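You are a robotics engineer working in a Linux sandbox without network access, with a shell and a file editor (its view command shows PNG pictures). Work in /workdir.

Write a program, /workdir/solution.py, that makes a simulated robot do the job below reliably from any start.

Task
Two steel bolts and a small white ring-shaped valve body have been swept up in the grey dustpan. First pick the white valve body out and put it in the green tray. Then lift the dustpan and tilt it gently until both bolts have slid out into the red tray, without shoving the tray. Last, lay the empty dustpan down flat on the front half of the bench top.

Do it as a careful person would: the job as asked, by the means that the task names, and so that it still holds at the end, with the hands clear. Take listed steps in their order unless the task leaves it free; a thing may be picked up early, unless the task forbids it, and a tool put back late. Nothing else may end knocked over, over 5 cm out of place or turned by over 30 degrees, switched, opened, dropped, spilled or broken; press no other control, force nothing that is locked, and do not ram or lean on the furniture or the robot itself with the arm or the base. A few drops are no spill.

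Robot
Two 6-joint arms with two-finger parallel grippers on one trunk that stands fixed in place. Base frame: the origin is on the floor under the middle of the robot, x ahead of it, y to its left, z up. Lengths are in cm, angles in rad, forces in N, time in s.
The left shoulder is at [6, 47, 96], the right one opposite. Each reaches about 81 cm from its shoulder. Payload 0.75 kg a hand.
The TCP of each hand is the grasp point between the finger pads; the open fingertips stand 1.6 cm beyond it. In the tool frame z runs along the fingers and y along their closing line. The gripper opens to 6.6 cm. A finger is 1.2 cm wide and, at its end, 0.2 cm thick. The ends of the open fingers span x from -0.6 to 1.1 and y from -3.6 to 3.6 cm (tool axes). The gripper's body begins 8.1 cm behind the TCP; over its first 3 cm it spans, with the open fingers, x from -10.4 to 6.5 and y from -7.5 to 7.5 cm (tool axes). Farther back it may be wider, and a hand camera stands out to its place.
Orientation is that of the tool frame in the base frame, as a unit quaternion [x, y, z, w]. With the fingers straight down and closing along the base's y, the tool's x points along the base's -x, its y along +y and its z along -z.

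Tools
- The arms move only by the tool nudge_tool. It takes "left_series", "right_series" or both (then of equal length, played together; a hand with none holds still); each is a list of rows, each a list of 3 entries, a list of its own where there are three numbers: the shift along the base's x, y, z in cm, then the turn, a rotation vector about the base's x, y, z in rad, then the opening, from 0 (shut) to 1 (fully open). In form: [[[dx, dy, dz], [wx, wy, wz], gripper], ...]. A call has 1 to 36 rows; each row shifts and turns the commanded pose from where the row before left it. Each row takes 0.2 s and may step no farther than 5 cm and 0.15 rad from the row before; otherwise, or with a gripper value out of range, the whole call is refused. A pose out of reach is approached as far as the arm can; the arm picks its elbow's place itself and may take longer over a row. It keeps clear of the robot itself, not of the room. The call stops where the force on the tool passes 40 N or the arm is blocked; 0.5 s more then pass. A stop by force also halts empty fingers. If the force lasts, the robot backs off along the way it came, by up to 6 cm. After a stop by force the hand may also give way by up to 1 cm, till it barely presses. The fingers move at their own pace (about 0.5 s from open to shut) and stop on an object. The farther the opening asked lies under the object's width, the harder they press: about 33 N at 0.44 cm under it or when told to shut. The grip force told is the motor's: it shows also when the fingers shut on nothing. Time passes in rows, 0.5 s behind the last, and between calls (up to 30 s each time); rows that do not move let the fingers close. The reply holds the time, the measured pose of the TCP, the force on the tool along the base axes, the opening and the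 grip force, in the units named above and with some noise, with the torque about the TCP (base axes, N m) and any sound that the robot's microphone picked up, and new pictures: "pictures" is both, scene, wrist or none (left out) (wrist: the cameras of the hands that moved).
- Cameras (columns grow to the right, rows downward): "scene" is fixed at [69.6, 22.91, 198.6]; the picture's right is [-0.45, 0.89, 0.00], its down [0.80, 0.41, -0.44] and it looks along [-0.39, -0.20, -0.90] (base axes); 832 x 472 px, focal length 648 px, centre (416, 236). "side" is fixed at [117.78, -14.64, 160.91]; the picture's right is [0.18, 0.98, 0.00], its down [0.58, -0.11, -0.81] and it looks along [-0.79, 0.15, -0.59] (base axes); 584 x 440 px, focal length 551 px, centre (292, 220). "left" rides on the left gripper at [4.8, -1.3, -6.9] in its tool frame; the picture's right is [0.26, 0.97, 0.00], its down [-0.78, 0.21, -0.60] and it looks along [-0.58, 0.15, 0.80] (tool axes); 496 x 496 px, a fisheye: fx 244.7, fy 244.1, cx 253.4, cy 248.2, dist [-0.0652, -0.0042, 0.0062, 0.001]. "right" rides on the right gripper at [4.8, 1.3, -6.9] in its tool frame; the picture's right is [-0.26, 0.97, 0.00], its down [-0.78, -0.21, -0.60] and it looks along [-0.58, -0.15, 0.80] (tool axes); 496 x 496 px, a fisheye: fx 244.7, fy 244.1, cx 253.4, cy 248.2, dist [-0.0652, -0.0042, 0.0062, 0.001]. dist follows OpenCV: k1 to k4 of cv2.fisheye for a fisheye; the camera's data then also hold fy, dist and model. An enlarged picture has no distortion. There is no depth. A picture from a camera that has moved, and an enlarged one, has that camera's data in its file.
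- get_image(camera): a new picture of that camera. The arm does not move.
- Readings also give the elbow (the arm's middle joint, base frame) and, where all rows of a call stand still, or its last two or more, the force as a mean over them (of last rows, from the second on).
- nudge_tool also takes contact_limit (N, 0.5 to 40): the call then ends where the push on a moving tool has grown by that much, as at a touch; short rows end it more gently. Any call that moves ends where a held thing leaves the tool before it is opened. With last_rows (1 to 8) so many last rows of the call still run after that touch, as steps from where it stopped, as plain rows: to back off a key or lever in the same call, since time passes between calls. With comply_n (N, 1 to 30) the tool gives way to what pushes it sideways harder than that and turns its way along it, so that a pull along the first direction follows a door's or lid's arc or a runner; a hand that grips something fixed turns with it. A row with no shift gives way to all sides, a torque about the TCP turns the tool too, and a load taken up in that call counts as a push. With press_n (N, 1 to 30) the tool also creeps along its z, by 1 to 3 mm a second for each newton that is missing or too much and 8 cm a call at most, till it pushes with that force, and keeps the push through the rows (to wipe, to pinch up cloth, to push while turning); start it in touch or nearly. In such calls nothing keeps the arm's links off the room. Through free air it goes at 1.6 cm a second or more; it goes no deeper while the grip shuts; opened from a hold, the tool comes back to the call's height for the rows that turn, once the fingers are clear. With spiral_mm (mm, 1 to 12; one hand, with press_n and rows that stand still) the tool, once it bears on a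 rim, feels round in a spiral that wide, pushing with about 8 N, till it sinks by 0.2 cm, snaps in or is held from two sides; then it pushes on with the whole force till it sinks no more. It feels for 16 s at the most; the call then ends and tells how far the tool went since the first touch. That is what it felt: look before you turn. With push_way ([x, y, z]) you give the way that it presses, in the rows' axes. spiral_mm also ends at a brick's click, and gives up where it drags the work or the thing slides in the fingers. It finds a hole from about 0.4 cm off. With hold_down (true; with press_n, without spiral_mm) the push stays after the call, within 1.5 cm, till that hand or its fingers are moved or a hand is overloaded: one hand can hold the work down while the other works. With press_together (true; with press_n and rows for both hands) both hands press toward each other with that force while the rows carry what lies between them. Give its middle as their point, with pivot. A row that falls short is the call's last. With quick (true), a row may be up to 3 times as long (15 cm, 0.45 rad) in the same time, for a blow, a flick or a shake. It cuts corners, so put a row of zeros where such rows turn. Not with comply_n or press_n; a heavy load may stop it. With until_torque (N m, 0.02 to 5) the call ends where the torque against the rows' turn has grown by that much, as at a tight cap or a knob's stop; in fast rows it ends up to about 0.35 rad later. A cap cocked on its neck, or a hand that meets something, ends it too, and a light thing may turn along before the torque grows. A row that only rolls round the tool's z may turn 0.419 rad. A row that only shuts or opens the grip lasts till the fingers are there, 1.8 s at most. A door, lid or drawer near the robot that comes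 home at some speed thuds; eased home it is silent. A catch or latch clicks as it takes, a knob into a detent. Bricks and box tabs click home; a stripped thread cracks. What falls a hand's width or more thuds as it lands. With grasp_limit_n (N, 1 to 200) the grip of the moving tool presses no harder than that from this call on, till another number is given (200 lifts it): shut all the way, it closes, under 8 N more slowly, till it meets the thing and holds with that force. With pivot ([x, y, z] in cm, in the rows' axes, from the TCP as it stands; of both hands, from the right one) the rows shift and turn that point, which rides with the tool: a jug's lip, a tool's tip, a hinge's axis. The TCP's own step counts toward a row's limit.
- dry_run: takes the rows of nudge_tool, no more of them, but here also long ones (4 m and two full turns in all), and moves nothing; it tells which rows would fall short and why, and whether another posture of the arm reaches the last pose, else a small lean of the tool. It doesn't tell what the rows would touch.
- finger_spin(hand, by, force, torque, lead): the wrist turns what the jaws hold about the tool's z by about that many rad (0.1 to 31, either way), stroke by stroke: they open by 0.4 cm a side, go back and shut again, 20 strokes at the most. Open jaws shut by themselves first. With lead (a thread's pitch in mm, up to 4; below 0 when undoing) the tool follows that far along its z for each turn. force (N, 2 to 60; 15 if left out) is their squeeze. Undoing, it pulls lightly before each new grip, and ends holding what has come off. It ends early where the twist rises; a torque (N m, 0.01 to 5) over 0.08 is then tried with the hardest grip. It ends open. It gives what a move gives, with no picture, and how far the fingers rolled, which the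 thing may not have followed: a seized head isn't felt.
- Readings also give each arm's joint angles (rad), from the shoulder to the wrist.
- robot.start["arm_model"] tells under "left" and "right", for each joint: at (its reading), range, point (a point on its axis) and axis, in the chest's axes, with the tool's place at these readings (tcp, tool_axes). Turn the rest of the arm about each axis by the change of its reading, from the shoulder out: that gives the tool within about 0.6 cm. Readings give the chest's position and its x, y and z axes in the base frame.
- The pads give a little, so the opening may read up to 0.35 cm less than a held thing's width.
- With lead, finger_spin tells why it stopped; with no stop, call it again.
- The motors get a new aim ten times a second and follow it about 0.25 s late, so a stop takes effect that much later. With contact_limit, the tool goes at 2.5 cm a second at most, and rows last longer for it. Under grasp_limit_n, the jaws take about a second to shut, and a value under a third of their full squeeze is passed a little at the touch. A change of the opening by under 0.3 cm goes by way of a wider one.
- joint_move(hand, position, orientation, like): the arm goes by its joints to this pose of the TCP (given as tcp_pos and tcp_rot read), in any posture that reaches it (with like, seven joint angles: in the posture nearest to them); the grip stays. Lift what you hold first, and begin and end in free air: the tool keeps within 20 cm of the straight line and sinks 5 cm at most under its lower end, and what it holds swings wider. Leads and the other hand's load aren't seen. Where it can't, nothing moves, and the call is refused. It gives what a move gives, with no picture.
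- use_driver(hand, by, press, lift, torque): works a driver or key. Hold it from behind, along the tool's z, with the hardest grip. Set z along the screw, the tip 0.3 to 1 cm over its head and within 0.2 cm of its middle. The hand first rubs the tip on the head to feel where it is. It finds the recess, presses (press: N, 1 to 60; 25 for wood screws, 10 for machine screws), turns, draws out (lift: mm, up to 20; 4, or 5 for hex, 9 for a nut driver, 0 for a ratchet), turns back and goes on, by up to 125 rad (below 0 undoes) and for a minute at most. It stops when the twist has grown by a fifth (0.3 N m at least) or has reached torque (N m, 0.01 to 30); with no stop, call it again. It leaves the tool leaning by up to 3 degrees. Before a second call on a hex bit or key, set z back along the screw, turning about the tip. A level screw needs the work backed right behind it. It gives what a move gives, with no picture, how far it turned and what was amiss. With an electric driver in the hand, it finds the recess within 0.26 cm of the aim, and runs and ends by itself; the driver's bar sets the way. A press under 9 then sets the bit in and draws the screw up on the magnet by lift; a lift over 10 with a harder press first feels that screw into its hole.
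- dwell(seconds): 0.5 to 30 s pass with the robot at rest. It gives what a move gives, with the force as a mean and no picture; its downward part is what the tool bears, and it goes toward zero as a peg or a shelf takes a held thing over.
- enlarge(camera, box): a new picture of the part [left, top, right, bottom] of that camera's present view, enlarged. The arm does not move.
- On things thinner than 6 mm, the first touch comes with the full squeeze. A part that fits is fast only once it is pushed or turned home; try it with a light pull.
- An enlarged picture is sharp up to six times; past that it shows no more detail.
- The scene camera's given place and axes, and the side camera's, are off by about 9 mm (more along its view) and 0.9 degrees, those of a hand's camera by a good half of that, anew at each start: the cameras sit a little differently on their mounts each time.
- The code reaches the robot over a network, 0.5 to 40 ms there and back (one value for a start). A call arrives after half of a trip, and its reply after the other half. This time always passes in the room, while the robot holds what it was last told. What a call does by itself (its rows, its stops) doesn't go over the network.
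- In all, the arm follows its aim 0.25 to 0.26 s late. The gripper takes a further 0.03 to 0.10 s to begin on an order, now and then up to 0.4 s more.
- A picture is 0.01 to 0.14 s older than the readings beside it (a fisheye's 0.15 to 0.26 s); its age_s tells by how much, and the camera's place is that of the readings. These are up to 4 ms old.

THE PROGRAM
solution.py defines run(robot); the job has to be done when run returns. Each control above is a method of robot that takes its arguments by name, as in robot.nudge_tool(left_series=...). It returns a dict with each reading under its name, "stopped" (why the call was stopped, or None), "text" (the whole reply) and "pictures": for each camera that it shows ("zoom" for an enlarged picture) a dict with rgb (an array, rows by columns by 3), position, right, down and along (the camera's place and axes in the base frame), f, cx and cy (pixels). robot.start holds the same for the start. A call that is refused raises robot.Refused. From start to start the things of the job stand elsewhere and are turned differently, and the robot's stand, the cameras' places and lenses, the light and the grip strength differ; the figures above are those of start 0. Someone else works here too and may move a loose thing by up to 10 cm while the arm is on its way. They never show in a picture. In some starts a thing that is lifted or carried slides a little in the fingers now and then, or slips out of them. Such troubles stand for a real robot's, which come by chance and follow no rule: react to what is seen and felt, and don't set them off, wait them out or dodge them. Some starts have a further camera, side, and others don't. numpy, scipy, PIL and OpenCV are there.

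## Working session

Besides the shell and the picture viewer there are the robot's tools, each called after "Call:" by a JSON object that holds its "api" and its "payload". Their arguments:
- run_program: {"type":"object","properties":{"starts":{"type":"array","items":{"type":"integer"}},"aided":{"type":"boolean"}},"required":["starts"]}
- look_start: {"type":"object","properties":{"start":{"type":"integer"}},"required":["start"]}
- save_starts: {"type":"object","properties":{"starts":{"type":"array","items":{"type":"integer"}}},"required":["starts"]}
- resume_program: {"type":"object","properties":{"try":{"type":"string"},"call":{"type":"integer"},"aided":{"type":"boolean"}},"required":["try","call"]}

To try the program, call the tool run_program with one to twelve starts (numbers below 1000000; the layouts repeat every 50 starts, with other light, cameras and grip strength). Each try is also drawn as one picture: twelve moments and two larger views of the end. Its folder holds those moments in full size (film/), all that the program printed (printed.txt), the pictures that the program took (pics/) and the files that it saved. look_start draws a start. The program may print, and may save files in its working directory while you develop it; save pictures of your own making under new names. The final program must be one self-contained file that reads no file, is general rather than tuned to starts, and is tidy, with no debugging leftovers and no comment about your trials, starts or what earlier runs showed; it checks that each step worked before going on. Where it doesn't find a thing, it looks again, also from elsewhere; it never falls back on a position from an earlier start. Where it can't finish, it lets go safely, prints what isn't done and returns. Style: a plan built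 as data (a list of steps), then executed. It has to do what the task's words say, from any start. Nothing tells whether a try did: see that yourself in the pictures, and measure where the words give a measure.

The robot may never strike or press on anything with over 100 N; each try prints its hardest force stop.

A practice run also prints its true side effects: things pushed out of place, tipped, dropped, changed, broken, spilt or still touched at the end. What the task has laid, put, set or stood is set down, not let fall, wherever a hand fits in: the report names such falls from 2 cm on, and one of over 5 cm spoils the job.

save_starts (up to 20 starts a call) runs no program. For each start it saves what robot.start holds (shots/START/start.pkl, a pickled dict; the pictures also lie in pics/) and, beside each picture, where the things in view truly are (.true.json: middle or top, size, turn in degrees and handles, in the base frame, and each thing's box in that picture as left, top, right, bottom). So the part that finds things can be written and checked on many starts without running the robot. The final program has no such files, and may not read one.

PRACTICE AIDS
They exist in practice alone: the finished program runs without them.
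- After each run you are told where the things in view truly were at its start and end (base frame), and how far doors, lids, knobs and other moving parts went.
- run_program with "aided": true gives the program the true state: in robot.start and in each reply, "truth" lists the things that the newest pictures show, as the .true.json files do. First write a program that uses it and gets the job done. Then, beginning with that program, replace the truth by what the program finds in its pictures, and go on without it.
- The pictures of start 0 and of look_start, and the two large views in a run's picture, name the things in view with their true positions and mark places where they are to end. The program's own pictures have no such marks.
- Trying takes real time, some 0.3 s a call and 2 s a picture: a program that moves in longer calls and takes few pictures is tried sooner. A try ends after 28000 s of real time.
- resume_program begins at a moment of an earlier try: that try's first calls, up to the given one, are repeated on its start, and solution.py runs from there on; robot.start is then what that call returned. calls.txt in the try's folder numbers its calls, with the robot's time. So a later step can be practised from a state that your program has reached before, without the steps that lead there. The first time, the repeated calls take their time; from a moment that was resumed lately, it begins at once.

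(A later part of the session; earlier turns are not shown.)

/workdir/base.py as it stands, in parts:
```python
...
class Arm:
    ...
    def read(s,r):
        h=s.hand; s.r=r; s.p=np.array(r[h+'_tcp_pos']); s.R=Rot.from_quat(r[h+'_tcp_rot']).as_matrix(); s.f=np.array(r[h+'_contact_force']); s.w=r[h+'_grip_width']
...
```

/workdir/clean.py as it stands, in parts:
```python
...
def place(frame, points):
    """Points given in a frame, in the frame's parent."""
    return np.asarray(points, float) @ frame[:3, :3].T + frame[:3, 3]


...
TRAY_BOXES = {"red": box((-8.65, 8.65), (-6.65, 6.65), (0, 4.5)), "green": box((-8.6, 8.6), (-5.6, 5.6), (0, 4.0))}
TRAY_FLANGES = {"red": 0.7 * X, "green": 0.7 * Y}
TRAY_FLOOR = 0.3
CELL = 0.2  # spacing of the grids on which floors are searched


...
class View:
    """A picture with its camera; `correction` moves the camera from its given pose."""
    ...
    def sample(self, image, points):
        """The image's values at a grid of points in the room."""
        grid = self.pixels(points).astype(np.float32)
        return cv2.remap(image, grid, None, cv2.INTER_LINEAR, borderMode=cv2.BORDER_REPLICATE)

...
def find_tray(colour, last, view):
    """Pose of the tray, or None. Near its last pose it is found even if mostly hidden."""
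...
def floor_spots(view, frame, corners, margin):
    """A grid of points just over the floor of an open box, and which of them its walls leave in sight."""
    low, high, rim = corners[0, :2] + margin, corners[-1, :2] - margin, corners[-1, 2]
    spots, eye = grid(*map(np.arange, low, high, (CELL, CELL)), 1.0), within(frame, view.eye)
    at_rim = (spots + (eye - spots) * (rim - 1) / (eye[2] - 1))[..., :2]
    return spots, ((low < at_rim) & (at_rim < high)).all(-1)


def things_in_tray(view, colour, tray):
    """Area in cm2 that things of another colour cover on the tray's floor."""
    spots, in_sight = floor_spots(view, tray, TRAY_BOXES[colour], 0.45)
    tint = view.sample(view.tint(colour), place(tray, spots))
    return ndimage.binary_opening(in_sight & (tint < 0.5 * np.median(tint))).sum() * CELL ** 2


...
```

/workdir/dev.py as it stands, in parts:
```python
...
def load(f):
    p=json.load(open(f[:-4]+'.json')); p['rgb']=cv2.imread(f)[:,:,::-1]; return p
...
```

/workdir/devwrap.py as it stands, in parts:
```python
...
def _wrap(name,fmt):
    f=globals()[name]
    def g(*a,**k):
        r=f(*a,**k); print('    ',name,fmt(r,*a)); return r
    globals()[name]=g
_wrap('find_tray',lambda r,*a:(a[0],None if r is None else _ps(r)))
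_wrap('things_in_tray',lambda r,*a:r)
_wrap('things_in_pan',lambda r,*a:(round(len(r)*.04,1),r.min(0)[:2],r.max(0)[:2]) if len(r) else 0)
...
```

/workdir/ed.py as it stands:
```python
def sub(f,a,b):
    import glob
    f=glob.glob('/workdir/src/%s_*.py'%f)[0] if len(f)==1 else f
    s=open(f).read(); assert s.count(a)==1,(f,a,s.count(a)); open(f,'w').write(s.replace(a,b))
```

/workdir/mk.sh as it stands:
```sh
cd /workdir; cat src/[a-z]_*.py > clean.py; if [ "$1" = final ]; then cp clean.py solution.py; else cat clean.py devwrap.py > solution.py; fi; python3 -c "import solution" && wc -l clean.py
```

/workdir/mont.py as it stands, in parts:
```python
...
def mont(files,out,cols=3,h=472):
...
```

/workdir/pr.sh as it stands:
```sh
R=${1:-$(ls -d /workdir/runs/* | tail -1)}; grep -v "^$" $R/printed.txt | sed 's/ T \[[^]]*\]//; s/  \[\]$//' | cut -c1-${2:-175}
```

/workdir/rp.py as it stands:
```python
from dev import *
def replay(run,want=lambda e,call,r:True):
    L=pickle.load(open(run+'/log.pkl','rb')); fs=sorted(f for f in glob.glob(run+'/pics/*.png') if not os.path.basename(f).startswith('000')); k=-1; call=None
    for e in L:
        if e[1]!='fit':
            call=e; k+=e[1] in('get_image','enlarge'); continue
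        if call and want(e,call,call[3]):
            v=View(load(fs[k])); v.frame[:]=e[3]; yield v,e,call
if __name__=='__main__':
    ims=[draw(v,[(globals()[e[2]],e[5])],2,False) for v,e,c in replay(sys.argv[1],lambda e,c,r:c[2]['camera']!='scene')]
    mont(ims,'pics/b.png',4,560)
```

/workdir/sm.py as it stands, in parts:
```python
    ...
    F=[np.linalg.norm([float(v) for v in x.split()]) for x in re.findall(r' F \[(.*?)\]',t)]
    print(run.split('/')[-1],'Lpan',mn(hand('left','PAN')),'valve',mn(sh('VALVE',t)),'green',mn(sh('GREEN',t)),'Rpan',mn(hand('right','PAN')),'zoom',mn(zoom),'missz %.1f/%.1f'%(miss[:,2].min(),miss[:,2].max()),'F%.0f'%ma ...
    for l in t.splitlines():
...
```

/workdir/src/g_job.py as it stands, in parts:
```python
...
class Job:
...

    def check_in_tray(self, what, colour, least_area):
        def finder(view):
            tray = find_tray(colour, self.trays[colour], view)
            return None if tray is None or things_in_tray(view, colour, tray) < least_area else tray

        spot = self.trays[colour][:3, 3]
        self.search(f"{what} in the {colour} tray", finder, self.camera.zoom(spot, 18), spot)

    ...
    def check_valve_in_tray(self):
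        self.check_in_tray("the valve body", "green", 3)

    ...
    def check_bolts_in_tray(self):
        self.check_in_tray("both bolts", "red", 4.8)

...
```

```bash
cd /workdir && python3 sm.py runs/025* | cut -c1-170; sh pr.sh runs/025_start57 150 | sed -n '/FAULT/,/choose_handle/p' | grep "FAULT\|dustp\|joint" | cut -c1-90
```

```text
025_start53 Lpan 0.59 valve 0.85 green 0.82 Rpan 0.86 zoom 0.88 missz -0.5/1.3 F29 tray [7.1, 7.0, 5.4] skew ['18'] ['cpu 85']
025_start57 Lpan 0.83 valve 0.95 green 0.90 Rpan 0.72 zoom 0.88 missz -0.8/1.4 F31 tray [6.4, 6.5, 4.2, 4.6, 13.9] skew ['18'] ['cpu 89']
025_start66 Lpan 0.57 valve 0.86 green 0.99 Rpan 0.84 zoom 0.86 missz -0.7/1.3 F31 tray [5.9, 5.9, 9.1] skew ['12'] ['cpu 86']
025_start68 Lpan 0.84 valve 0.71 green 0.91 Rpan 0.55 zoom 0.86 missz -0.5/1.3 F29 tray [6.8, 6.7, 8.6] skew ['18'] ['cpu 84']
FAULT [41.11 -2.95 88.  ][-18.   0.   0.]
  #34 t71 joint r  -> [ 30.75  -2.78 110.21] F [ -4. -18.  -7.] w 6.59 
  #46 t98 joint r  -> [ 23.44 -60.34 116.62] F [10. -7.  9.] w 6.59 
  #47 get_image scene dustp [47.0, -3.0, 91.2] y-18 t0 z88.0 | bolt [51.5, -1.3, 89.2] y-1
  #51 t112 joint r  -> [ 28.7   -3.21 110.28] F [ -5. -26. -11.] w 6.59 
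  #64 t141 joint r  -> [ 23.47 -60.3  116.61] F [10. -6. 10.] w 6.59 
  #65 get_image scene dustp [48.1, -3.9, 91.2] y0 t0 z88.0 | bolt [51.9, -0.9, 89.2] y-90 
```

```bash
cd /workdir && tail -32 runs/018_start3/solution.py | cut -c1-220; grep -v "^$" runs/018_start3/printed.txt | tail -32 | cut -c1-150; python3 -c "import mujoco" 
```

```text
import numpy as np,time
def run(robot):
    ax=np.array([np.sin(np.radians(30)),np.cos(np.radians(30)),0]); tcp=np.array(robot.start['right_tcp_pos'])
    lip=np.array([20.92+21.67*.965*.866,-28.6-21.67*.965*.5,94.2])-tcp
    def show(r):
        b=[t for t in r['truth'] if t['name'] in('bolt','scrap tray','dustpan')]
        print(' | '.join('%s %s y%d t%d'%(t['name'][:4],t['centre'],t['yaw'],t['tilt']) for t in b)); return np.array([t['centre'] for t in b if t['name']=='bolt'])
    b0=show(robot.get_image(camera='scene'))
    for k in range(22):
        r=robot.nudge_tool(right_series=[[[0,0,0],(ax*(0.03 if k==0 else 0.007)).tolist(),0]],pivot=lip.tolist())
        b=show(robot.get_image(camera='scene'))
        if b.shape!=b0.shape or abs(b-b0)[:,:2].max()>0.7:
            for j in range(25):
                time.sleep(0.03); show(robot.get_image(camera='scene'))
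            break
        b0=b
    print('\n'*3000)
dust [24.7, -29.9, 101.5] y-30 t16 | scra [40.4, -39.1, 90.2] y-163 t0 | bolt [28.9, -28.9, 98.6] y-120 t15 | bolt [25.9, -34.1, 98.6] y-120 t15
dust [25.0, -30.0, 102.0] y-30 t18 | scra [40.4, -39.1, 90.2] y-163 t0 | bolt [29.1, -29.0, 99.0] y-121 t17 | bolt [26.0, -34.1, 99.0] y-121 t17
dust [25.0, -30.0, 102.1] y-31 t18 | scra [40.4, -39.1, 90.2] y-163 t0 | bolt [29.2, -28.9, 99.1] y-121 t17 | bolt [26.1, -34.1, 99.0] y-121 t17
dust [25.0, -30.0, 102.3] y-30 t18 | scra [40.4, -39.1, 90.2] y-163 t0 | bolt [29.1, -28.9, 99.2] y-121 t18 | bolt [26.1, -34.0, 99.2] y-121 t18
dust [25.0, -30.1, 102.5] y-30 t19 | scra [40.4, -39.1, 90.2] y-163 t0 | bolt [29.1, -28.9, 99.4] y-120 t19 | bolt [26.1, -34.1, 99.4] y-120 t19
dust [25.1, -29.9, 102.6] y-30 t19 | scra [40.4, -39.1, 90.2] y-163 t0 | bolt [30.6, -30.0, 98.9] y-125 t19 | bolt [27.7, -35.2, 98.8] y-125 t19
dust [25.1, -29.9, 102.6] y-30 t19 | scra [40.4, -39.1, 90.2] y-163 t0 | bolt [31.7, -30.9, 98.4] y-125 t19 | bolt [28.8, -36.2, 98.3] y-125 t19
dust [25.1, -29.9, 102.6] y-30 t19 | scra [40.4, -39.1, 90.2] y-163 t0 | bolt [33.2, -32.1, 97.8] y-125 t19 | bolt [30.2, -37.4, 97.7] y-124 t19
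dust [25.1, -29.9, 102.6] y-30 t19 | scra [40.4, -39.1, 90.2] y-163 t0 | bolt [34.4, -33.2, 97.2] y-125 t19 | bolt [31.5, -38.5, 97.1] y-124 t19
dust [25.1, -29.9, 102.6] y-30 t19 | scra [40.4, -39.1, 90.2] y-163 t0 | bolt [35.9, -34.4, 96.8] y-120 t76 | bolt [33.0, -39.6, 96.7] y-120 t85
dust [25.1, -29.9, 102.6] y-30 t19 | scra [40.4, -39.1, 90.2] y-163 t0 | bolt [37.2, -35.4, 95.8] y-134 t168 | bolt [34.4, -40.7, 95.5] y-136 t160
dust [25.1, -29.9, 102.6] y-30 t19 | scra [40.4, -39.1, 90.2] y-163 t0 | bolt [39.1, -36.7, 94.1] y-158 t108 | bolt [36.8, -42.4, 93.6] y-146 t147
dust [25.1, -29.9, 102.6] y-30 t19 | scra [40.4, -39.1, 90.2] y-163 t0 | bolt [41.2, -38.2, 92.6] y-166 t52 | bolt [38.6, -44.9, 92.1] y-130 t155
dust [25.1, -29.9, 102.6] y-30 t19 | scra [40.4, -39.1, 90.2] y-163 t0 | bolt [40.7, -38.7, 92.8] y-160 t46 | bolt [38.6, -46.8, 92.2] y-126 t109
dust [25.1, -29.9, 102.6] y-30 t19 | scra [40.4, -39.1, 90.2] y-163 t0 | bolt [38.9, -39.6, 90.2] y-156 t38 | bolt [38.1, -46.9, 91.8] y-167 t107
dust [25.1, -29.9, 102.6] y-30 t19 | scra [40.4, -39.1, 90.2] y-163 t0 | bolt [37.9, -40.3, 90.7] y-154 t76 | bolt [38.2, -46.4, 91.1] y166 t126
dust [25.1, -29.9, 102.6] y-30 t19 | scra [40.3, -39.2, 90.2] y-163 t0 | bolt [37.6, -41.2, 89.0] y-172 t174 | bolt [37.8, -45.0, 90.6] y145 t143
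dust [25.1, -29.9, 102.6] y-30 t19 | scra [40.3, -39.2, 90.2] y-163 t0 | bolt [37.6, -40.9, 89.0] y-168 t132 | bolt [37.1, -44.1, 89.0] y142 t149
dust [25.1, -29.9, 102.6] y-30 t19 | scra [40.3, -39.2, 90.2] y-163 t0 | bolt [37.4, -40.4, 88.9] y-174 t120 | bolt [37.1, -44.1, 89.0] y142 t149
dust [25.1, -29.9, 102.6] y-30 t19 | scra [40.3, -39.2, 90.2] y-163 t0 | bolt [37.4, -40.4, 88.9] y-174 t119 | bolt [37.1, -44.1, 88.9] y141 t153
dust [25.1, -29.9, 102.6] y-30 t19 | scra [40.3, -39.2, 90.2] y-163 t0 | bolt [37.4, -40.4, 88.9] y-174 t119 | bolt [37.1, -44.2, 88.9] y141 t154
dust [25.1, -29.9, 102.6] y-30 t19 | scra [40.3, -39.2, 90.2] y-163 t0 | bolt [37.4, -40.4, 88.9] y-174 t119 | bolt [37.1, -44.2, 88.9] y141 t154
dust [25.1, -29.9, 102.6] y-30 t19 | scra [40.3, -39.2, 90.2] y-163 t0 | bolt [37.4, -40.4, 88.9] y-174 t119 | bolt [37.1, -44.2, 88.9] y141 t154
dust [25.1, -29.9, 102.6] y-30 t19 | scra [40.3, -39.2, 90.2] y-163 t0 | bolt [37.4, -40.4, 88.9] y-174 t119 | bolt [37.1, -44.2, 88.9] y141 t154
dust [25.1, -29.9, 102.6] y-30 t19 | scra [40.3, -39.2, 90.2] y-163 t0 | bolt [37.4, -40.4, 88.9] y-174 t119 | bolt [37.1, -44.2, 88.9] y141 t154
dust [25.1, -29.9, 102.6] y-30 t19 | scra [40.3, -39.2, 90.2] y-163 t0 | bolt [37.4, -40.4, 88.9] y-174 t119 | bolt [37.1, -44.2, 88.9] y141 t154
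dust [25.1, -29.9, 102.6] y-30 t19 | scra [40.3, -39.2, 90.2] y-163 t0 | bolt [37.4, -40.4, 88.9] y-174 t119 | bolt [37.1, -44.2, 88.9] y141 t154
dust [25.1, -29.9, 102.6] y-30 t19 | scra [40.3, -39.2, 90.2] y-163 t0 | bolt [37.4, -40.4, 88.9] y-174 t119 | bolt [37.1, -44.2, 88.9] y141 t154
dust [25.1, -29.9, 102.6] y-30 t19 | scra [40.3, -39.2, 90.2] y-163 t0 | bolt [37.4, -40.4, 88.9] y-174 t119 | bolt [37.1, -44.2, 88.9] y141 t154
dust [25.1, -29.9, 102.6] y-30 t19 | scra [40.3, -39.2, 90.2] y-163 t0 | bolt [37.4, -40.4, 88.9] y-174 t119 | bolt [37.1, -44.2, 88.9] y141 t154
dust [25.1, -29.9, 102.6] y-30 t19 | scra [40.3, -39.2, 90.2] y-163 t0 | bolt [37.4, -40.4, 88.9] y-174 t119 | bolt [37.1, -44.2, 88.9] y141 t154
```

```bash
cd /workdir && sh pr.sh runs/025_start57 150 | sed -n '/== pour_bolts/,/== check_pan_e/p' | grep "fit PAN\|nudge\|dustp" | cut -c1-140 | tail -14; python3 - <<'E'
import pickle
L=pickle.load(open('runs/025_start57/log.pkl','rb'))
e=[e for e in L if e[1]=='get_image'][-1]; print({k:(v if k!='truth' else len(v)) for k,v in e[3].items()})
E
tail -8 runs/025_start57/calls.txt | cut -c1-100; tail -5 runs/018_start3/calls.txt
```

```text
  #96 t210 nudge r [ 0.61 -1.08  2.08] -> [ 42.95 -14.02 104.61] F [  1.   4. -10.] w 2.18 
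  #97 enlarge scene dustp [47.2, -22.8, 101.0] y-61 t15 z93.4 | bolt [51.3, -24.2, 98.1] y-151 t14 z97.0 | bolt [46.1, -27.1, 98.2] y-151 t1
     fit PAN [ 43.52 -19.8   98.94][-60.6  14.6  -0.6] d [ 0.08 -0.05  0.16] [ 0.1 -0.1 -0.2] share 0.90
  #98 t218 nudge r [ 0.64 -1.08  3.1 ] -> [ 43.65 -14.97 107.78] F [ -1.   0. -10.] w 2.18 
  #99 enlarge scene dustp [47.7, -23.4, 102.9] y-61 t21 z93.7 | scrap [54.6, -40.4, 90.2] y-94 t0 z88.0 | bolt [61.9, -42.9, 89.2] y-87 t0 z
     fit PAN [ 43.94 -20.15 101.53][-60.3  21.3   0. ] d [ 0.03 -0.11  0.09] [-0.1 -0.2 -0.3] share 0.90
  #100 t226 nudge r [ 0.66 -1.74  2.17] -> [ 44.47 -16.52 110.43] F [ 5.  9. -5.] w 2.18 
  #101 enlarge scene dustp [48.3, -24.4, 104.5] y-60 t28 z93.7
     fit PAN [ 44.46 -21.07 103.71][-59.8  27.5   0.2] d [ 0.02 -0.07  0.06] [-0.1 -0.1 -0.2] share 0.90
  #102 t230 nudge r [0.36 0.58 0.18] -> [ 44.47 -16.53 112.01] F [-13. -22. -12.] w 2.16 
  #103 t235 nudge r [ -2.86   4.36 -13.42] -> [ 41.77 -12.48  98.8 ] F [-0. -1.  1.] w 2.16 
  #104 t237 nudge r [-0.07  0.49  0.63] -> [ 41.72 -12.09  98.89] F [-1. -4. -3.] w 2.16 
  #105 enlarge scene dustp [46.6, -21.2, 98.5] y-59 t3 z94.5
     fit PAN [ 43.16 -19.    95.02][-58.8  -2.9  -0.4] d [-0.08  0.23 -0.49] [-0.4  1.1  1. ] share 0.88
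{'stopped': None, 'text': 'taken', 'taken': '', 'truth': 13}
125 284.5 s enlarge
126 286.7 s enlarge
127 287.6 s enlarge
128 288.4 s enlarge
129 290.6 s nudge_tool
130 292.2 s joint_move
131 292.2 s get_image
132 294.5 s joint_move
94 126.2 s get_image
95 126.3 s get_image
96 126.4 s get_image
97 126.5 s get_image
98 126.5 s get_image
```

```bash
cd /workdir && tail -27 runs/018_start3/calls.txt | sed -n '1,3p;27p'; cat > trace.py <<'E'
import numpy as np,time,pickle
def run(robot):
    def get():
        r=robot.get_image(camera='scene'); return [t for t in r['truth'] if t['name'] in('bolt','scrap tray','dustpan')]
    bolts=lambda b:np.array([t['centre'] for t in b if t['name']=='bolt'])
    b=get(); pan=[t for t in b if t['name']=='dustpan'][0]; yaw=np.radians(pan['yaw']); p=np.radians(pan['tilt'])
    f=np.array([np.cos(yaw),np.sin(yaw),0]); ax=np.array([-f[1],f[0],0]); Z=np.array([0,0,1.])
    lip=np.array(pan['centre'])+17.15*(f*np.cos(p)-Z*np.sin(p))-3.2*(f*np.sin(p)+Z*np.cos(p)); b0=bolts(b); r=robot.start; log=[]
    for k in range(22):
        r=robot.nudge_tool(right_series=[[[0,0,0],(ax*(0.015 if k==0 else 0.007)).tolist(),0]]*(3 if k==0 else 1),pivot=(lip-r['right_tcp_pos']).tolist())
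        b=get(); b1=bolts(b)
        if b1.shape!=b0.shape or abs(b1-b0)[:,:2].max()>0.5 and k:
            for j in range(70): log.append(get())
            break
        b0=b1
    pickle.dump((lip,f,ax,log),open('trace.pkl','wb'))
E
cp trace.py solution.py
```

```text
72 124.6 s nudge_tool
73 124.6 s get_image
74 124.7 s get_image
98 126.5 s get_image
```

Call:
{"api": "resume_program", "payload": {"try": "runs/025_start57", "call": 96, "aided": true}}

```text
start 57: the program ran to its end; ended at 218 s after 85 calls; force stops 0; side effects: dustpan is still touched; dustpan doesn't lie flat; picture: runs/026_start57/film.png
truly, at the start (base frame, cm): valve body middle [52.7, 7.0, 89.5], turned -90.0 degrees; passed tray middle [51.0, 35.0, 90.0], turned 12.0 degrees; dustpan middle [48.9, -1.0, 91.2], turned 0.0 degrees; scrap tray middle [54.6, -40.2, 90.2], turned -94.0 degrees; bolt middle [52.7, 2.0, 89.2], turned -90.0 degrees; bolt middle [52.7, -4.0, 89.2], turned -90.0 degrees; bench top top [60.0, 15.0, 88.0], turned -90.0 degrees
truly, at the end (base frame, cm): valve body middle [50.9, 35.0, 89.4], turned -89.0 degrees; passed tray middle [51.0, 35.0, 90.0], turned 12.0 degrees; dustpan middle [47.6, -23.5, 102.3], turned -62.0 degrees; scrap tray middle [54.6, -40.5, 90.2], turned -94.0 degrees; bolt middle [57.7, -45.4, 88.9], turned 171.0 degrees; bolt middle [51.9, -39.6, 89.1], turned 147.0 degrees; bench top top [60.0, 15.0, 88.0], turned -90.0 degrees; valve body middle [75.5, -21.0, 89.5], turned -73.0 degrees; connector housing middle [74.8, -4.8, 89.1], turned -87.0 degrees; connector housing middle [74.8, 1.0, 89.1], turned -99.0 degrees; kitchen scale tare button middle [66.4, 13.5, 89.9], slid to -0.0 (shut 0.0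, open 0.2); sample tray middle [80.0, -18.0, 90.2], turned -90.0 degrees; connector housing middle [79.8, -4.8, 89.1], turned -105.0 degrees; housing tray middle [80.0, -2.0, 90.2], turned -90.0 degrees; connector housing middle [79.8, 1.0, 89.1], turned -82.0 degrees; valve body middle [84.0, -15.0, 89.5], turned -56.0 degrees
truly, parts that move: kitchen scale tare button slides from 0 (shut) to 2 (open) mm: -0 at the start, -0 to -0 on the way, -0 at the end; seal test button slides from 0 (shut) to 4 (open) mm: -0 at the start, -0 to -0 on the way, -0 at the end; pressure plate slides from 0 (shut) to 52 (open) mm: 0 at the start, 0 to 0 on the way, 0 at the end; right press button slides from 0 (shut) to 4 (open) mm: -0 at the start, -0 to -0 on the way, -0 at the end; sealing screw turns from 0 (shut) to 1980 (open) degrees: 0 at the start, 0 to 0 on the way, 0 at the end
```

```bash
cd /workdir && cat > tr.py <<'E'
import pickle,sys,numpy as np
np.set_printoptions(precision=1,suppress=True,linewidth=200)
run=sys.argv[1]; lip,f,ax,log=pickle.load(open(run+'/trace.pkl','rb'))
T=[float(l.split()[1]) for l in open(run+'/calls.txt') if l[0].isdigit()][-len(log):]; print('dt',(T[-1]-T[0])/(len(T)-1))
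loc=lambda p:np.array([(p-lip)@f,(p-lip)@ax,p[2]-88])
t=[t for t in log[0] if t['name']=='scrap tray'][0]; print('lip z',lip[2]-88,'tray',loc(np.array(t['centre'])),t['yaw']-np.degrees(np.arctan2(f[1],f[0])))
last=''
for k,b in enumerate(log):
    s=' | '.join('%s y%d t%d'%(loc(np.array(t['centre'])),t['yaw'],t['tilt']) for t in b if t['name']=='bolt')
    if s!=last: print(k,s)
    last=s
E
python3 tr.py runs/026_start57
```

```text
dt 0.026086956521738883
lip z 5.470290732366763 tray [ 3.1 -2.   2.2] -33.0
0 [-10.7   2.8  10.6] y-155 t19 | [-11.1  -3.2  10.8] y-163 t19
1 [-10.3   2.7  10.5] y-155 t19 | [-11.   -3.2  10.7] y-164 t19
2 [-9.9  2.7 10.3] y-154 t19 | [-10.6  -3.2  10.6] y-166 t20
3 [-9.6  2.6 10.2] y-154 t19 | [-10.5  -3.3  10.6] y-168 t20
4 [-8.9  2.6 10. ] y-154 t19 | [-10.   -3.3  10.4] y-169 t21
5 [-8.3  2.5  9.7] y-153 t19 | [-9.6 -3.4 10.3] y-170 t19
6 [-7.8  2.5  9.6] y-153 t19 | [-9.4 -3.4 10.2] y-169 t20
7 [-7.1  2.4  9.3] y-152 t19 | [-8.9 -3.4 10. ] y-169 t19
8 [-5.9  2.2  8.9] y-152 t19 | [-8.3 -3.5  9.8] y-167 t19
9 [-5.7  2.2  8.8] y-152 t19 | [-8.2 -3.5  9.8] y-167 t21
10 [-4.7  2.1  8.5] y-151 t19 | [-7.7 -3.7  9.6] y-164 t19
11 [-3.8  2.1  8.3] y-150 t44 | [-7.2 -3.7  9.4] y-162 t19
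12 [-3.4  2.1  8.2] y-151 t74 | [-6.6 -3.8  9.2] y-162 t19
13 [-2.6  2.   7.8] y-157 t125 | [-5.6 -3.9  8.8] y-165 t20
14 [-2.2  2.   7.4] y-162 t152 | [-4.9 -4.   8.6] y-167 t23
15 [-1.3  1.8  6.9] y-166 t165 | [-4.  -4.2  8.4] y-162 t70
16 [-0.2  1.9  6.2] y-169 t169 | [-3.2 -4.4  8.1] y-162 t111
17 [1.1 1.7 5.1] y-172 t170 | [-2.6 -4.5  7.7] y-171 t143
18 [2.4 1.7 3.3] y-175 t145 | [-1.8 -4.8  7.2] y179 t153
19 [3.1 1.4 2.7] y-176 t119 | [-1.  -4.8  6.8] y173 t153
20 [3.7 0.6 3.1] y-177 t67 | [-0.4 -4.9  6.3] y168 t153
21 [ 5.2 -1.3  2.6] y-174 t52 | [ 1.4 -4.9  4.8] y158 t146
22 [ 6.  -1.6  3.1] y-178 t80 | [ 2.2 -5.   3.7] y152 t139
23 [ 7.4 -1.7  3.2] y-177 t104 | [ 2.5 -5.4  3.2] y145 t143
24 [ 8.6 -1.9  3.2] y176 t140 | [ 2.3 -5.6  3.5] y144 t157
25 [ 9.3 -2.   2.7] y175 t159 | [ 2.2 -5.8  3.2] y143 t166
26 [ 9.8 -1.9  1.6] y-177 t121 | [ 2. -6.  2.] y142 t174
27 [ 9.5 -1.9  1.4] y170 t139 | [ 1.9 -6.1  1.2] y143 t174
28 [ 9.4 -1.9  1.6] y170 t140 | [ 1.9 -5.9  1.7] y146 t157
29 [ 9.2 -1.8  1.4] y170 t129 | [ 1.9 -5.5  1.9] y149 t125
30 [ 9.1 -1.9  1. ] y172 t114 | [ 1.8 -5.3  1.8] y152 t102
31 [ 9.1 -1.8  1.3] y172 t122 | [ 1.5 -5.   1.1] y153 t79
32 [ 9.1 -1.8  1.1] y171 t121 | [ 1.4 -4.5  1.6] y154 t54
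33 [ 9.1 -1.8  1.1] y171 t120 | [ 1.3 -4.3  1.6] y152 t51
34 [ 9.2 -1.8  1. ] y171 t120 | [ 1.2 -4.1  1.3] y149 t49
35 [ 9.1 -1.8  0.9] y171 t120 | [ 1.2 -4.   1.1] y147 t59
36 [ 9.1 -1.8  1. ] y171 t120 | [ 1.2 -4.   1.1] y147 t59
37 [ 9.1 -1.8  0.9] y171 t119 | [ 1.2 -4.   1.1] y147 t60
```

```bash
cd /workdir && cat > t17.py <<'E'
from rp import *
import re
ims=[]
def blobs(view,colour,tray,m):
    spots, in_sight = floor_spots(view, tray, TRAY_BOXES[colour], m)
    tint = view.sample(view.tint(colour), place(tray, spots))
    in_sight&=view.sample(np.uint8(view.hidden),place(tray,spots))==0
    mask=ndimage.binary_opening(in_sight & (tint < 0.5 * np.median(tint)))
    return np.bincount(ndimage.label(mask)[0].ravel())[1:]*CELL**2,mask,view.sample(view.rgb,place(tray,spots))
for run in sys.argv[1:]:
    t=open(run+'/printed.txt').read()
    if '== check_bolts_in_tray' not in t: continue
    n=len(re.findall('enlarge|get_image',t.split('== check_bolts_in_tray')[1].split('==')[0]))
    L=pickle.load(open(run+'/log.pkl','rb')); fs=sorted(glob.glob(run+'/pics/*.png'))[-n:]
    fr=[e for e in L if e[1]=='fit' and e[2]=='PAN'][-2][3]; corr=fr@np.linalg.inv(View(load(run+'/pics/000_scene.png')).frame); out=[]
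    for f in fs:
        v=View(load(f),corr if 'zoom' in f else np.eye(4)); T=find_tray('red',None,v)
        if T is None: out.append('None'); continue
        a,mask,im=blobs(v,'red',T,0.45); out.append(str(a.round(1)))
        if n>1: im=im[:,:,::-1].astype(np.uint8); im2=im.copy(); im2[mask]=(255,0,0); ims.append(np.hstack([im,im2]))
    print(run[5:],*out,end=' | ')
mont(ims,'pics/b.png',5,170)
E
python3 t17.py runs/019* runs/020* runs/021* runs/025*
```

```text
019_start1003 [3.4 2.9] | 019_start113 [0.7 0.6 0.2 3.8] [0.7 1.2 4.3] | 019_start2017 [3.1 3.6] | 019_start230 [3.3 3.7] | 019_start31022 [3.4 3.7] | 019_start777 [4.1 3.7] | 020_start25 [3.9 1.5 1.4] | 020_start28 [3.  3.4] | 020_start29 [0.8 1.5 3.8] | 020_start31 [3.6 4.2] | 020_start33 [3.9 3.5] | 020_start34 [3.6 0.3 0.3] [3.7 1. ] [1.2 1.2 1.  2.8] | 020_start35 [3.5 0.9 2.2] | 020_start36 [0.4 3.6 0.6] [0.4 3.8 0.8] | 020_start38 [8.4] | 021_start101 [3.6 0.7 1.  0.8] | 021_start152 [0.8 0.3 3.5] [1.  0.3 3.7] | 021_start206 [4. 4.] | 021_start257 [3.5 3.2] | 021_start27 [3.4 3.9] | 021_start308 [3.6 4. ] | 021_start32 [0.3 2.7 3.7] | 021_start360 [4.4 3.8] | 021_start39 [6.1] | 021_start411 [3.7 3.5] | 021_start465 [2.2 3.6] | 021_start50 [3.7 4. ] | 025_start53 [0.4 0.8 0.2 4. ] | 025_start57 [3.4 0.6 0.2] [3.6 1. ] [7.8 3.9 0.9 1.3] | 025_start66 [5. 4.] | 025_start68 [8.6] | 
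```

View /workdir/pics/b.png

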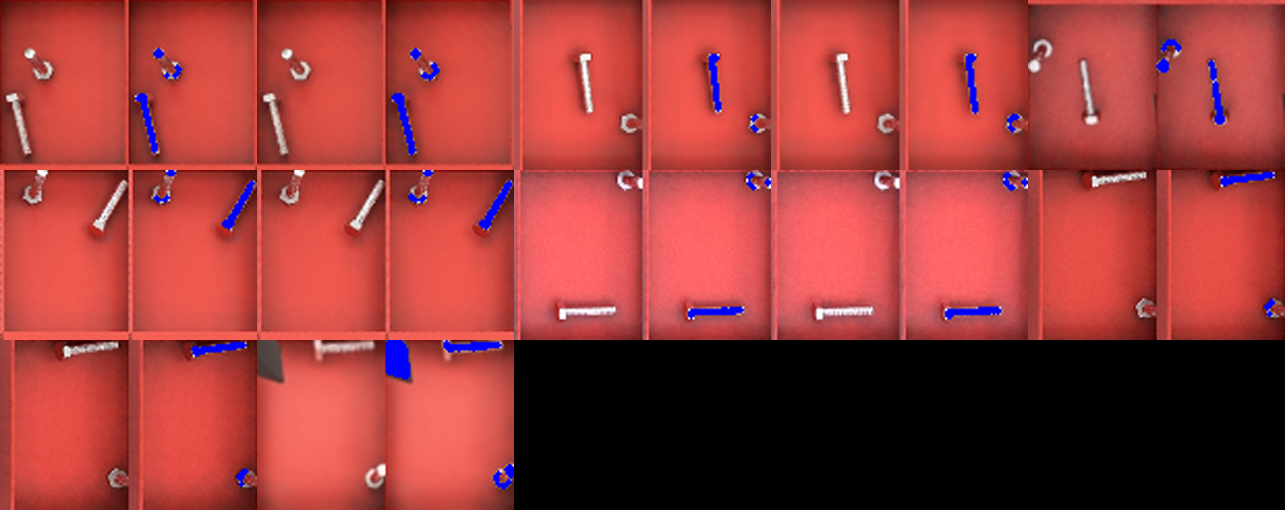

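```bash
cd /workdir && cat > p.py <<'E'
from ed import sub
sub('d','''def things_in_tray(view, colour, tray):
    """Area in cm2 that things of another colour cover on the tray's floor."""
    spots, in_sight = floor_spots(view, tray, TRAY_BOXES[colour], 0.45)
    tint = view.sample(view.tint(colour), place(tray, spots))
    return ndimage.binary_opening(in_sight & (tint < 0.5 * np.median(tint))).sum() * CELL ** 2
''','''def count_in_tray(view, colour, tray, least, most):
    """How many things of another colour lie in the tray, if each covers between least and most cm2."""
    spots, in_sight = floor_spots(view, tray, TRAY_BOXES[colour], 0.45)
    tint = view.sample(view.tint(colour), place(tray, spots))
    covered = ndimage.binary_opening(in_sight & (tint < 0.5 * np.median(tint)))
    groups, _ = ndimage.label(ndimage.maximum_filter(covered, round(1.8 / CELL)))
    return sum(int(np.ceil(area / most)) for area in np.bincount(groups[covered]) * CELL ** 2 if area > least)
''')
sub('d','''    return spots, ((low < at_rim) & (at_rim < high)).all(-1)
''','''    hidden = view.sample(np.uint8(view.hidden), place(frame, spots)) > 0
    return spots, ((low < at_rim) & (at_rim < high)).all(-1) & ~hidden
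''')
sub('d','and which of them its walls leave in sight','and which of them are in sight')
sub('b','''TRAY_FLOOR = 0.3
''','''TRAY_FLOOR = 0.3
VALVE_AREAS, BOLT_AREAS = (3, 12), (0.5, 5.3)  # the least and most cm2 that one of them covers from above
''')
sub('g','''    def check_in_tray(self, what, colour, least_area):
        def finder(view):
            tray = find_tray(colour, self.trays[colour], view)
            return None if tray is None or things_in_tray(view, colour, tray) < least_area else tray
''','''    def check_in_tray(self, what, colour, count, areas):
        def finder(view):
            tray = find_tray(colour, self.trays[colour], view)
            return None if tray is None or count_in_tray(view, colour, tray, *areas) < count else tray
''')
sub('g','"green", 3)','"green", 1, VALVE_AREAS)')
sub('g','"red", 4.8)','"red", 2, BOLT_AREAS)')
sub('devwrap.py',"_wrap('things_in_tray'","_wrap('count_in_tray'")
sub('sm.py',"things_in_tray","count_in_tray")
E
python3 p.py; sh mk.sh
```

```text
1160 clean.py
```

Call:
{"api": "run_program", "payload": {"starts": [609,612,614,619,620,621,622,623,624,637]}}

```text
start 609: the program ran to its end; ended at 202 s after 89 calls; force stops 0; side effects: none; picture: runs/027_start609/film.png
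truly, at the start (base frame, cm): valve body middle [47.7, 12.0, 89.5], turned -90.0 degrees; passed tray middle [46.7, 26.9, 90.0], turned -178.0 degrees; dustpan middle [43.9, 4.0, 91.2], turned 0.0 degrees; scrap tray middle [43.5, -33.5, 90.2], turned 33.0 degrees; bolt middle [47.7, 7.0, 89.2], turned -90.0 degrees; bolt middle [47.7, 1.0, 89.2], turned -90.0 degrees; bench top top [55.0, 20.0, 88.0], turned -90.0 degrees
truly, at the end (base frame, cm): valve body middle [46.7, 27.0, 89.4], turned -90.0 degrees; passed tray middle [46.7, 26.9, 90.0], turned -178.0 degrees; dustpan middle [43.0, 2.2, 91.2], turned 0.0 degrees; scrap tray middle [43.6, -33.5, 90.2], turned 32.0 degrees; bolt middle [41.8, -32.3, 88.8], turned -41.0 degrees; bolt middle [45.5, -39.8, 88.8], turned 3.0 degrees; bench top top [55.0, 20.0, 88.0], turned -90.0 degrees
truly, parts that move: kitchen scale tare button slides from 0 (shut) to 2 (open) mm: -0 at the start, -0 to -0 on the way, -0 at the end; seal test button slides from 0 (shut) to 4 (open) mm: -0 at the start, -0 to -0 on the way, -0 at the end

start 612: the program ran to its end; ended at 188 s after 81 calls; force stops 0; side effects: none; picture: runs/027_start612/film.png
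truly, at the start (base frame, cm): valve body middle [47.7, 7.0, 89.5], turned -90.0 degrees; passed tray middle [45.2, 33.5, 90.0], turned 124.0 degrees; dustpan middle [43.9, -1.0, 91.2], turned 0.0 degrees; scrap tray middle [53.2, -26.3, 90.2], turned -175.0 degrees; bolt middle [47.7, 2.0, 89.2], turned -90.0 degrees; bolt middle [47.7, -4.0, 89.2], turned -90.0 degrees; bench top top [55.0, 15.0, 88.0], turned -90.0 degrees
truly, at the end (base frame, cm): valve body middle [45.2, 33.5, 89.4], turned -149.0 degrees; passed tray middle [45.2, 33.5, 90.0], turned 124.0 degrees; dustpan middle [43.0, -2.4, 91.2], turned 0.0 degrees; scrap tray middle [53.4, -26.4, 90.2], turned -175.0 degrees; bolt middle [55.3, -33.2, 88.9], turned -168.0 degrees; bolt middle [49.6, -30.8, 89.0], turned -132.0 degrees; bench top top [55.0, 15.0, 88.0], turned -90.0 degrees
truly, parts that move: kitchen scale tare button slides from 0 (shut) to 2 (open) mm: -0 at the start, -0 to -0 on the way, -0 at the end; seal test button slides from 0 (shut) to 4 (open) mm: -0 at the start, -0 to -0 on the way, -0 at the end; pressure plate slides from 0 (shut) to 52 (open) mm: 0 at the start, 0 to 0 on the way, 0 at the end; right press button slides from 0 (shut) to 4 (open) mm: -0 at the start, -0 to -0 on the way, -0 at the end; sealing screw turns from 0 (shut) to 1980 (open) degrees: 0 at the start, 0 to 0 on the way, 0 at the end

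start 614: the program ran to its end; ended at 225 s after 104 calls; force stops 0; side effects: none; picture: runs/027_start614/film.png
truly, at the start (base frame, cm): valve body middle [42.7, 12.0, 89.5], turned -90.0 degrees; passed tray middle [44.8, 27.4, 90.0], turned -78.0 degrees; dustpan middle [38.9, 4.0, 91.2], turned 0.0 degrees; scrap tray middle [39.2, -31.8, 90.2], turned 48.0 degrees; bolt middle [42.7, 7.0, 89.2], turned -90.0 degrees; bolt middle [42.7, 1.0, 89.2], turned -90.0 degrees; bench top top [50.0, 20.0, 88.0], turned -90.0 degrees
truly, at the end (base frame, cm): valve body middle [44.8, 27.4, 89.4], turned -30.0 degrees; passed tray middle [44.8, 27.4, 90.0], turned -78.0 degrees; dustpan middle [38.1, 2.0, 91.2], turned 0.0 degrees; scrap tray middle [39.9, -31.8, 90.2], turned 48.0 degrees; bolt middle [42.9, -37.0, 88.8], turned -130.0 degrees; bolt middle [42.7, -33.7, 89.2], turned -121.0 degrees; bench top top [50.0, 20.0, 88.0], turned -90.0 degrees
truly, parts that move: kitchen scale tare button slides from 0 (shut) to 2 (open) mm: -0 at the start, -0 to -0 on the way, -0 at the end; seal test button slides from 0 (shut) to 4 (open) mm: -0 at the start, -0 to -0 on the way, -0 at the end

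start 619: the program ran to its end; ended at 354 s after 165 calls; force stops 1, the hardest at 40 N; side effects: none; picture: runs/027_start619/film.png
truly, at the start (base frame, cm): valve body middle [52.7, 2.0, 89.5], turned -90.0 degrees; passed tray middle [51.1, 20.4, 90.0], turned 102.0 degrees; dustpan middle [48.9, -6.0, 91.2], turned 0.0 degrees; scrap tray middle [50.2, -43.5, 90.2], turned -115.0 degrees; bolt middle [52.7, -3.0, 89.2], turned -90.0 degrees; bolt middle [52.7, -9.0, 89.2], turned -90.0 degrees; bench top top [60.0, 10.0, 88.0], turned -90.0 degrees
truly, at the end (base frame, cm): valve body middle [50.9, 20.1, 89.4], turned -9.0 degrees; passed tray middle [51.1, 20.4, 90.0], turned 102.0 degrees; dustpan middle [48.0, -7.9, 91.2], turned 0.0 degrees; scrap tray middle [49.8, -44.1, 90.2], turned -115.0 degrees; bolt middle [56.2, -41.3, 89.2], turned -24.0 degrees; bolt middle [54.9, -48.5, 89.2], turned 49.0 degrees; bench top top [60.0, 10.0, 88.0], turned -90.0 degrees
truly, parts that move: kitchen scale tare button slides from 0 (shut) to 2 (open) mm: -0 at the start, -0 to -0 on the way, -0 at the end; seal test button slides from 0 (shut) to 4 (open) mm: -0 at the start, -0 to -0 on the way, -0 at the end; sealing pad slides from 0 (shut) to 4 (open) mm: -0 at the start, -0 to -0 on the way, -0 at the end; pressure plate slides from 0 (shut) to 52 (open) mm: 0 at the start, 0 to 0 on the way, 0 at the end; sealing screw turns from 0 (shut) to 1980 (open) degrees: 0 at the start, 0 to 0 on the way, 0 at the end; left cupboard door turns from 0 (shut) to 110 (open) degrees: 0 at the start, 0 to 0 on the way, 0 at the end

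start 620: the program ran to its end; ended at 194 s after 84 calls; force stops 0; side effects: none; picture: runs/027_start620/film.png
truly, at the start (base frame, cm): valve body middle [52.7, 7.0, 89.5], turned -90.0 degrees; passed tray middle [51.1, 37.2, 90.0], turned -106.0 degrees; dustpan middle [48.9, -1.0, 91.2], turned 0.0 degrees; scrap tray middle [59.2, -34.6, 90.2], turned -83.0 degrees; bolt middle [52.7, 2.0, 89.2], turned -90.0 degrees; bolt middle [52.7, -4.0, 89.2], turned -90.0 degrees; bench top top [60.0, 15.0, 88.0], turned -90.0 degrees
truly, at the end (base frame, cm): valve body middle [51.0, 37.3, 89.4], turned -27.0 degrees; passed tray middle [51.1, 37.2, 90.0], turned -106.0 degrees; dustpan middle [48.1, -3.4, 91.2], turned 0.0 degrees; scrap tray middle [59.0, -35.1, 90.2], turned -82.0 degrees; bolt middle [58.1, -35.8, 89.1], turned -159.0 degrees; bolt middle [55.5, -38.8, 88.9], turned -179.0 degrees; bench top top [60.0, 15.0, 88.0], turned -90.0 degrees
truly, parts that move: kitchen scale tare button slides from 0 (shut) to 2 (open) mm: -0 at the start, -0 to -0 on the way, -0 at the end; seal test button slides from 0 (shut) to 4 (open) mm: -0 at the start, -0 to -0 on the way, -0 at the end; pressure plate slides from 0 (shut) to 52 (open) mm: 0 at the start, 0 to 0 on the way, 0 at the end; right press button slides from 0 (shut) to 4 (open) mm: -0 at the start, -0 to -0 on the way, -0 at the end; sealing screw turns from 0 (shut) to 1980 (open) degrees: 0 at the start, 0 to 0 on the way, 0 at the end

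start 621: the program ran to its end; ended at 194 s after 84 calls; force stops 0; side effects: none; picture: runs/027_start621/film.png
truly, at the start (base frame, cm): valve body middle [52.7, 12.0, 89.5], turned -90.0 degrees; passed tray middle [48.5, 41.2, 90.0], turned 145.0 degrees; dustpan middle [48.9, 4.0, 91.2], turned 0.0 degrees; scrap tray middle [61.5, -24.3, 90.2], turned 174.0 degrees; bolt middle [52.7, 7.0, 89.2], turned -90.0 degrees; bolt middle [52.7, 1.0, 89.2], turned -90.0 degrees; bench top top [60.0, 20.0, 88.0], turned -90.0 degrees
truly, at the end (base frame, cm): valve body middle [48.5, 41.6, 89.4], turned -119.0 degrees; passed tray middle [48.5, 41.2, 90.0], turned 145.0 degrees; dustpan middle [48.1, 2.0, 91.2], turned 0.0 degrees; scrap tray middle [61.5, -24.3, 90.2], turned 174.0 degrees; bolt middle [64.8, -26.4, 88.8], turned -129.0 degrees; bolt middle [63.9, -31.9, 89.0], turned 178.0 degrees; bench top top [60.0, 20.0, 88.0], turned -90.0 degrees
truly, parts that move: kitchen scale tare button slides from 0 (shut) to 2 (open) mm: -0 at the start, -0 to -0 on the way, -0 at the end; seal test button slides from 0 (shut) to 4 (open) mm: -0 at the start, -0 to -0 on the way, -0 at the end; right press button slides from 0 (shut) to 4 (open) mm: -0 at the start, -0 to -0 on the way, -0 at the end

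start 622: the program ran to its end; ended at 202 s after 86 calls; force stops 0; side effects: none; picture: runs/027_start622/film.png
truly, at the start (base frame, cm): valve body middle [47.7, 2.0, 89.5], turned -90.0 degrees; passed tray middle [41.0, 18.6, 90.0], turned -161.0 degrees; dustpan middle [43.9, -6.0, 91.2], turned 0.0 degrees; scrap tray middle [46.5, -52.3, 90.2], turned 30.0 degrees; bolt middle [47.7, -3.0, 89.2], turned -90.0 degrees; bolt middle [47.7, -9.0, 89.2], turned -90.0 degrees; bench top top [55.0, 10.0, 88.0], turned -90.0 degrees
truly, at the end (base frame, cm): valve body middle [41.1, 18.4, 89.4], turned -66.0 degrees; passed tray middle [41.0, 18.6, 90.0], turned -161.0 degrees; dustpan middle [42.9, -8.3, 91.2], turned 0.0 degrees; scrap tray middle [46.2, -52.5, 90.2], turned 29.0 degrees; bolt middle [47.4, -56.3, 89.1], turned -176.0 degrees; bolt middle [46.5, -59.0, 89.2], turned -163.0 degrees; bench top top [55.0, 10.0, 88.0], turned -90.0 degrees
truly, parts that move: kitchen scale tare button slides from 0 (shut) to 2 (open) mm: -0 at the start, -0 to -0 on the way, -0 at the end; seal test button slides from 0 (shut) to 4 (open) mm: -0 at the start, -0 to -0 on the way, -0 at the end

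start 623: the program ran to its end; ended at 229 s after 101 calls; force stops 0; side effects: none; picture: runs/027_start623/film.png
truly, at the start (base frame, cm): valve body middle [37.7, -3.0, 89.5], turned -90.0 degrees; passed tray middle [36.5, 21.9, 90.0], turned 133.0 degrees; dustpan middle [33.9, -11.0, 91.2], turned 0.0 degrees; scrap tray middle [34.7, -53.9, 90.2], turned 119.0 degrees; bolt middle [37.7, -8.0, 89.2], turned -90.0 degrees; bolt middle [37.7, -14.0, 89.2], turned -90.0 degrees; bench top top [45.0, 5.0, 88.0], turned -90.0 degrees; right press button middle [66.2, 48.4, 94.5], slid to -0.0 (shut 0.0, open 0.4); valve body middle [60.5, -31.0, 89.5], turned -73.0 degrees; sealing screw middle [71.7, 33.0, 113.8], turned to 0.0 degrees (shut 0.0, open 1980.0); press ram middle [72.0, 55.0, 104.5], slid to -0.0 (shut 0.0, open 6.0)
truly, at the end (base frame, cm): valve body middle [36.7, 21.8, 89.4], turned -138.0 degrees; passed tray middle [36.5, 21.9, 90.0], turned 133.0 degrees; dustpan middle [33.1, -13.3, 91.2], turned 0.0 degrees; scrap tray middle [34.6, -54.4, 90.2], turned 118.0 degrees; bolt middle [35.1, -56.2, 89.0], turned 179.0 degrees; bolt middle [31.1, -60.0, 88.9], turned 154.0 degrees; bench top top [45.0, 5.0, 88.0], turned -90.0 degrees; sponge middle [57.0, -58.0, 89.6]; nail brush middle [57.0, -67.0, 89.7], turned 5.0 degrees
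truly, parts that move: right press button slides from 0 (shut) to 4 (open) mm: -0 at the start, -0 to -0 on the way, -0 at the end; sealing screw turns from 0 (shut) to 1980 (open) degrees: 0 at the start, 0 to 0 on the way, 0 at the end; press ram slides from 0 (shut) to 60 (open) mm: -0 at the start, -0 to -0 on the way, -0 at the end; kitchen scale tare button slides from 0 (shut) to 2 (open) mm: -0 at the start, -0 to -0 on the way, -0 at the end; seal test button slides from 0 (shut) to 4 (open) mm: -0 at the start, -0 to -0 on the way, -0 at the end; pressure plate slides from 0 (shut) to 52 (open) mm: 0 at the start, 0 to 0 on the way, 0 at the end

start 624: the program ran to its end; ended at 191 s after 82 calls; force stops 0; side effects: none; picture: runs/027_start624/film.png
truly, at the start (base frame, cm): valve body middle [42.7, 2.0, 89.5], turned -90.0 degrees; passed tray middle [43.7, 26.3, 90.0], turned -110.0 degrees; dustpan middle [38.9, -6.0, 91.2], turned 0.0 degrees; scrap tray middle [43.9, -38.3, 90.2], turned 140.0 degrees; bolt middle [42.7, -3.0, 89.2], turned -90.0 degrees; bolt middle [42.7, -9.0, 89.2], turned -90.0 degrees; bench top top [50.0, 10.0, 88.0], turned -90.0 degrees
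truly, at the end (base frame, cm): valve body middle [43.8, 26.3, 89.4], turned -40.0 degrees; passed tray middle [43.7, 26.3, 90.0], turned -110.0 degrees; dustpan middle [38.0, -7.9, 91.2], turned 0.0 degrees; scrap tray middle [44.1, -38.6, 90.2], turned 141.0 degrees; bolt middle [42.0, -37.0, 89.0], turned -71.0 degrees; bolt middle [43.8, -45.5, 88.9], turned -102.0 degrees; bench top top [50.0, 10.0, 88.0], turned -90.0 degrees
truly, parts that move: kitchen scale tare button slides from 0 (shut) to 2 (open) mm: -0 at the start, -0 to -0 on the way, -0 at the end; seal test button slides from 0 (shut) to 4 (open) mm: -0 at the start, -0 to -0 on the way, -0 at the end; sealing screw turns from 0 (shut) to 1980 (open) degrees: 0 at the start, 0 to 0 on the way, 0 at the end; sealing pad slides from 0 (shut) to 4 (open) mm: -0 at the start, -0 to -0 on the way, -0 at the end; pressure plate slides from 0 (shut) to 52 (open) mm: 0 at the start, 0 to 0 on the way, 0 at the end; right press button slides from 0 (shut) to 4 (open) mm: -0 at the start, -0 to -0 on the way, -0 at the end

start 637: the program ran to its end; ended at 226 s after 102 calls; force stops 0; side effects: none; picture: runs/027_start637/film.png
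truly, at the start (base frame, cm): valve body middle [47.7, 2.0, 89.5], turned -90.0 degrees; passed tray middle [41.7, 18.9, 90.0], turned -111.0 degrees; dustpan middle [43.9, -6.0, 91.2], turned 0.0 degrees; scrap tray middle [47.9, -42.9, 90.2], turned -86.0 degrees; bolt middle [47.7, -3.0, 89.2], turned -90.0 degrees; bolt middle [47.7, -9.0, 89.2], turned -90.0 degrees; bench top top [55.0, 10.0, 88.0], turned -90.0 degrees
truly, at the end (base frame, cm): valve body middle [41.8, 19.1, 89.4], turned -30.0 degrees; passed tray middle [41.7, 18.9, 90.0], turned -111.0 degrees; dustpan middle [42.9, -8.3, 91.2], turned 0.0 degrees; scrap tray middle [47.8, -43.0, 90.2], turned -86.0 degrees; bolt middle [46.9, -46.4, 89.1], turned -152.0 degrees; bolt middle [43.2, -48.4, 88.9], turned 179.0 degrees; bench top top [55.0, 10.0, 88.0], turned -90.0 degrees
truly, parts that move: kitchen scale tare button slides from 0 (shut) to 2 (open) mm: -0 at the start, -0 to -0 on the way, -0 at the end; seal test button slides from 0 (shut) to 4 (open) mm: -0 at the start, -0 to -0 on the way, -0 at the end; sealing pad slides from 0 (shut) to 4 (open) mm: -0 at the start, -0 to -0 on the way, -0 at the end; sealing screw turns from 0 (shut) to 1980 (open) degrees: 0 at the start, 0 to 0 on the way, 0 at the end
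```

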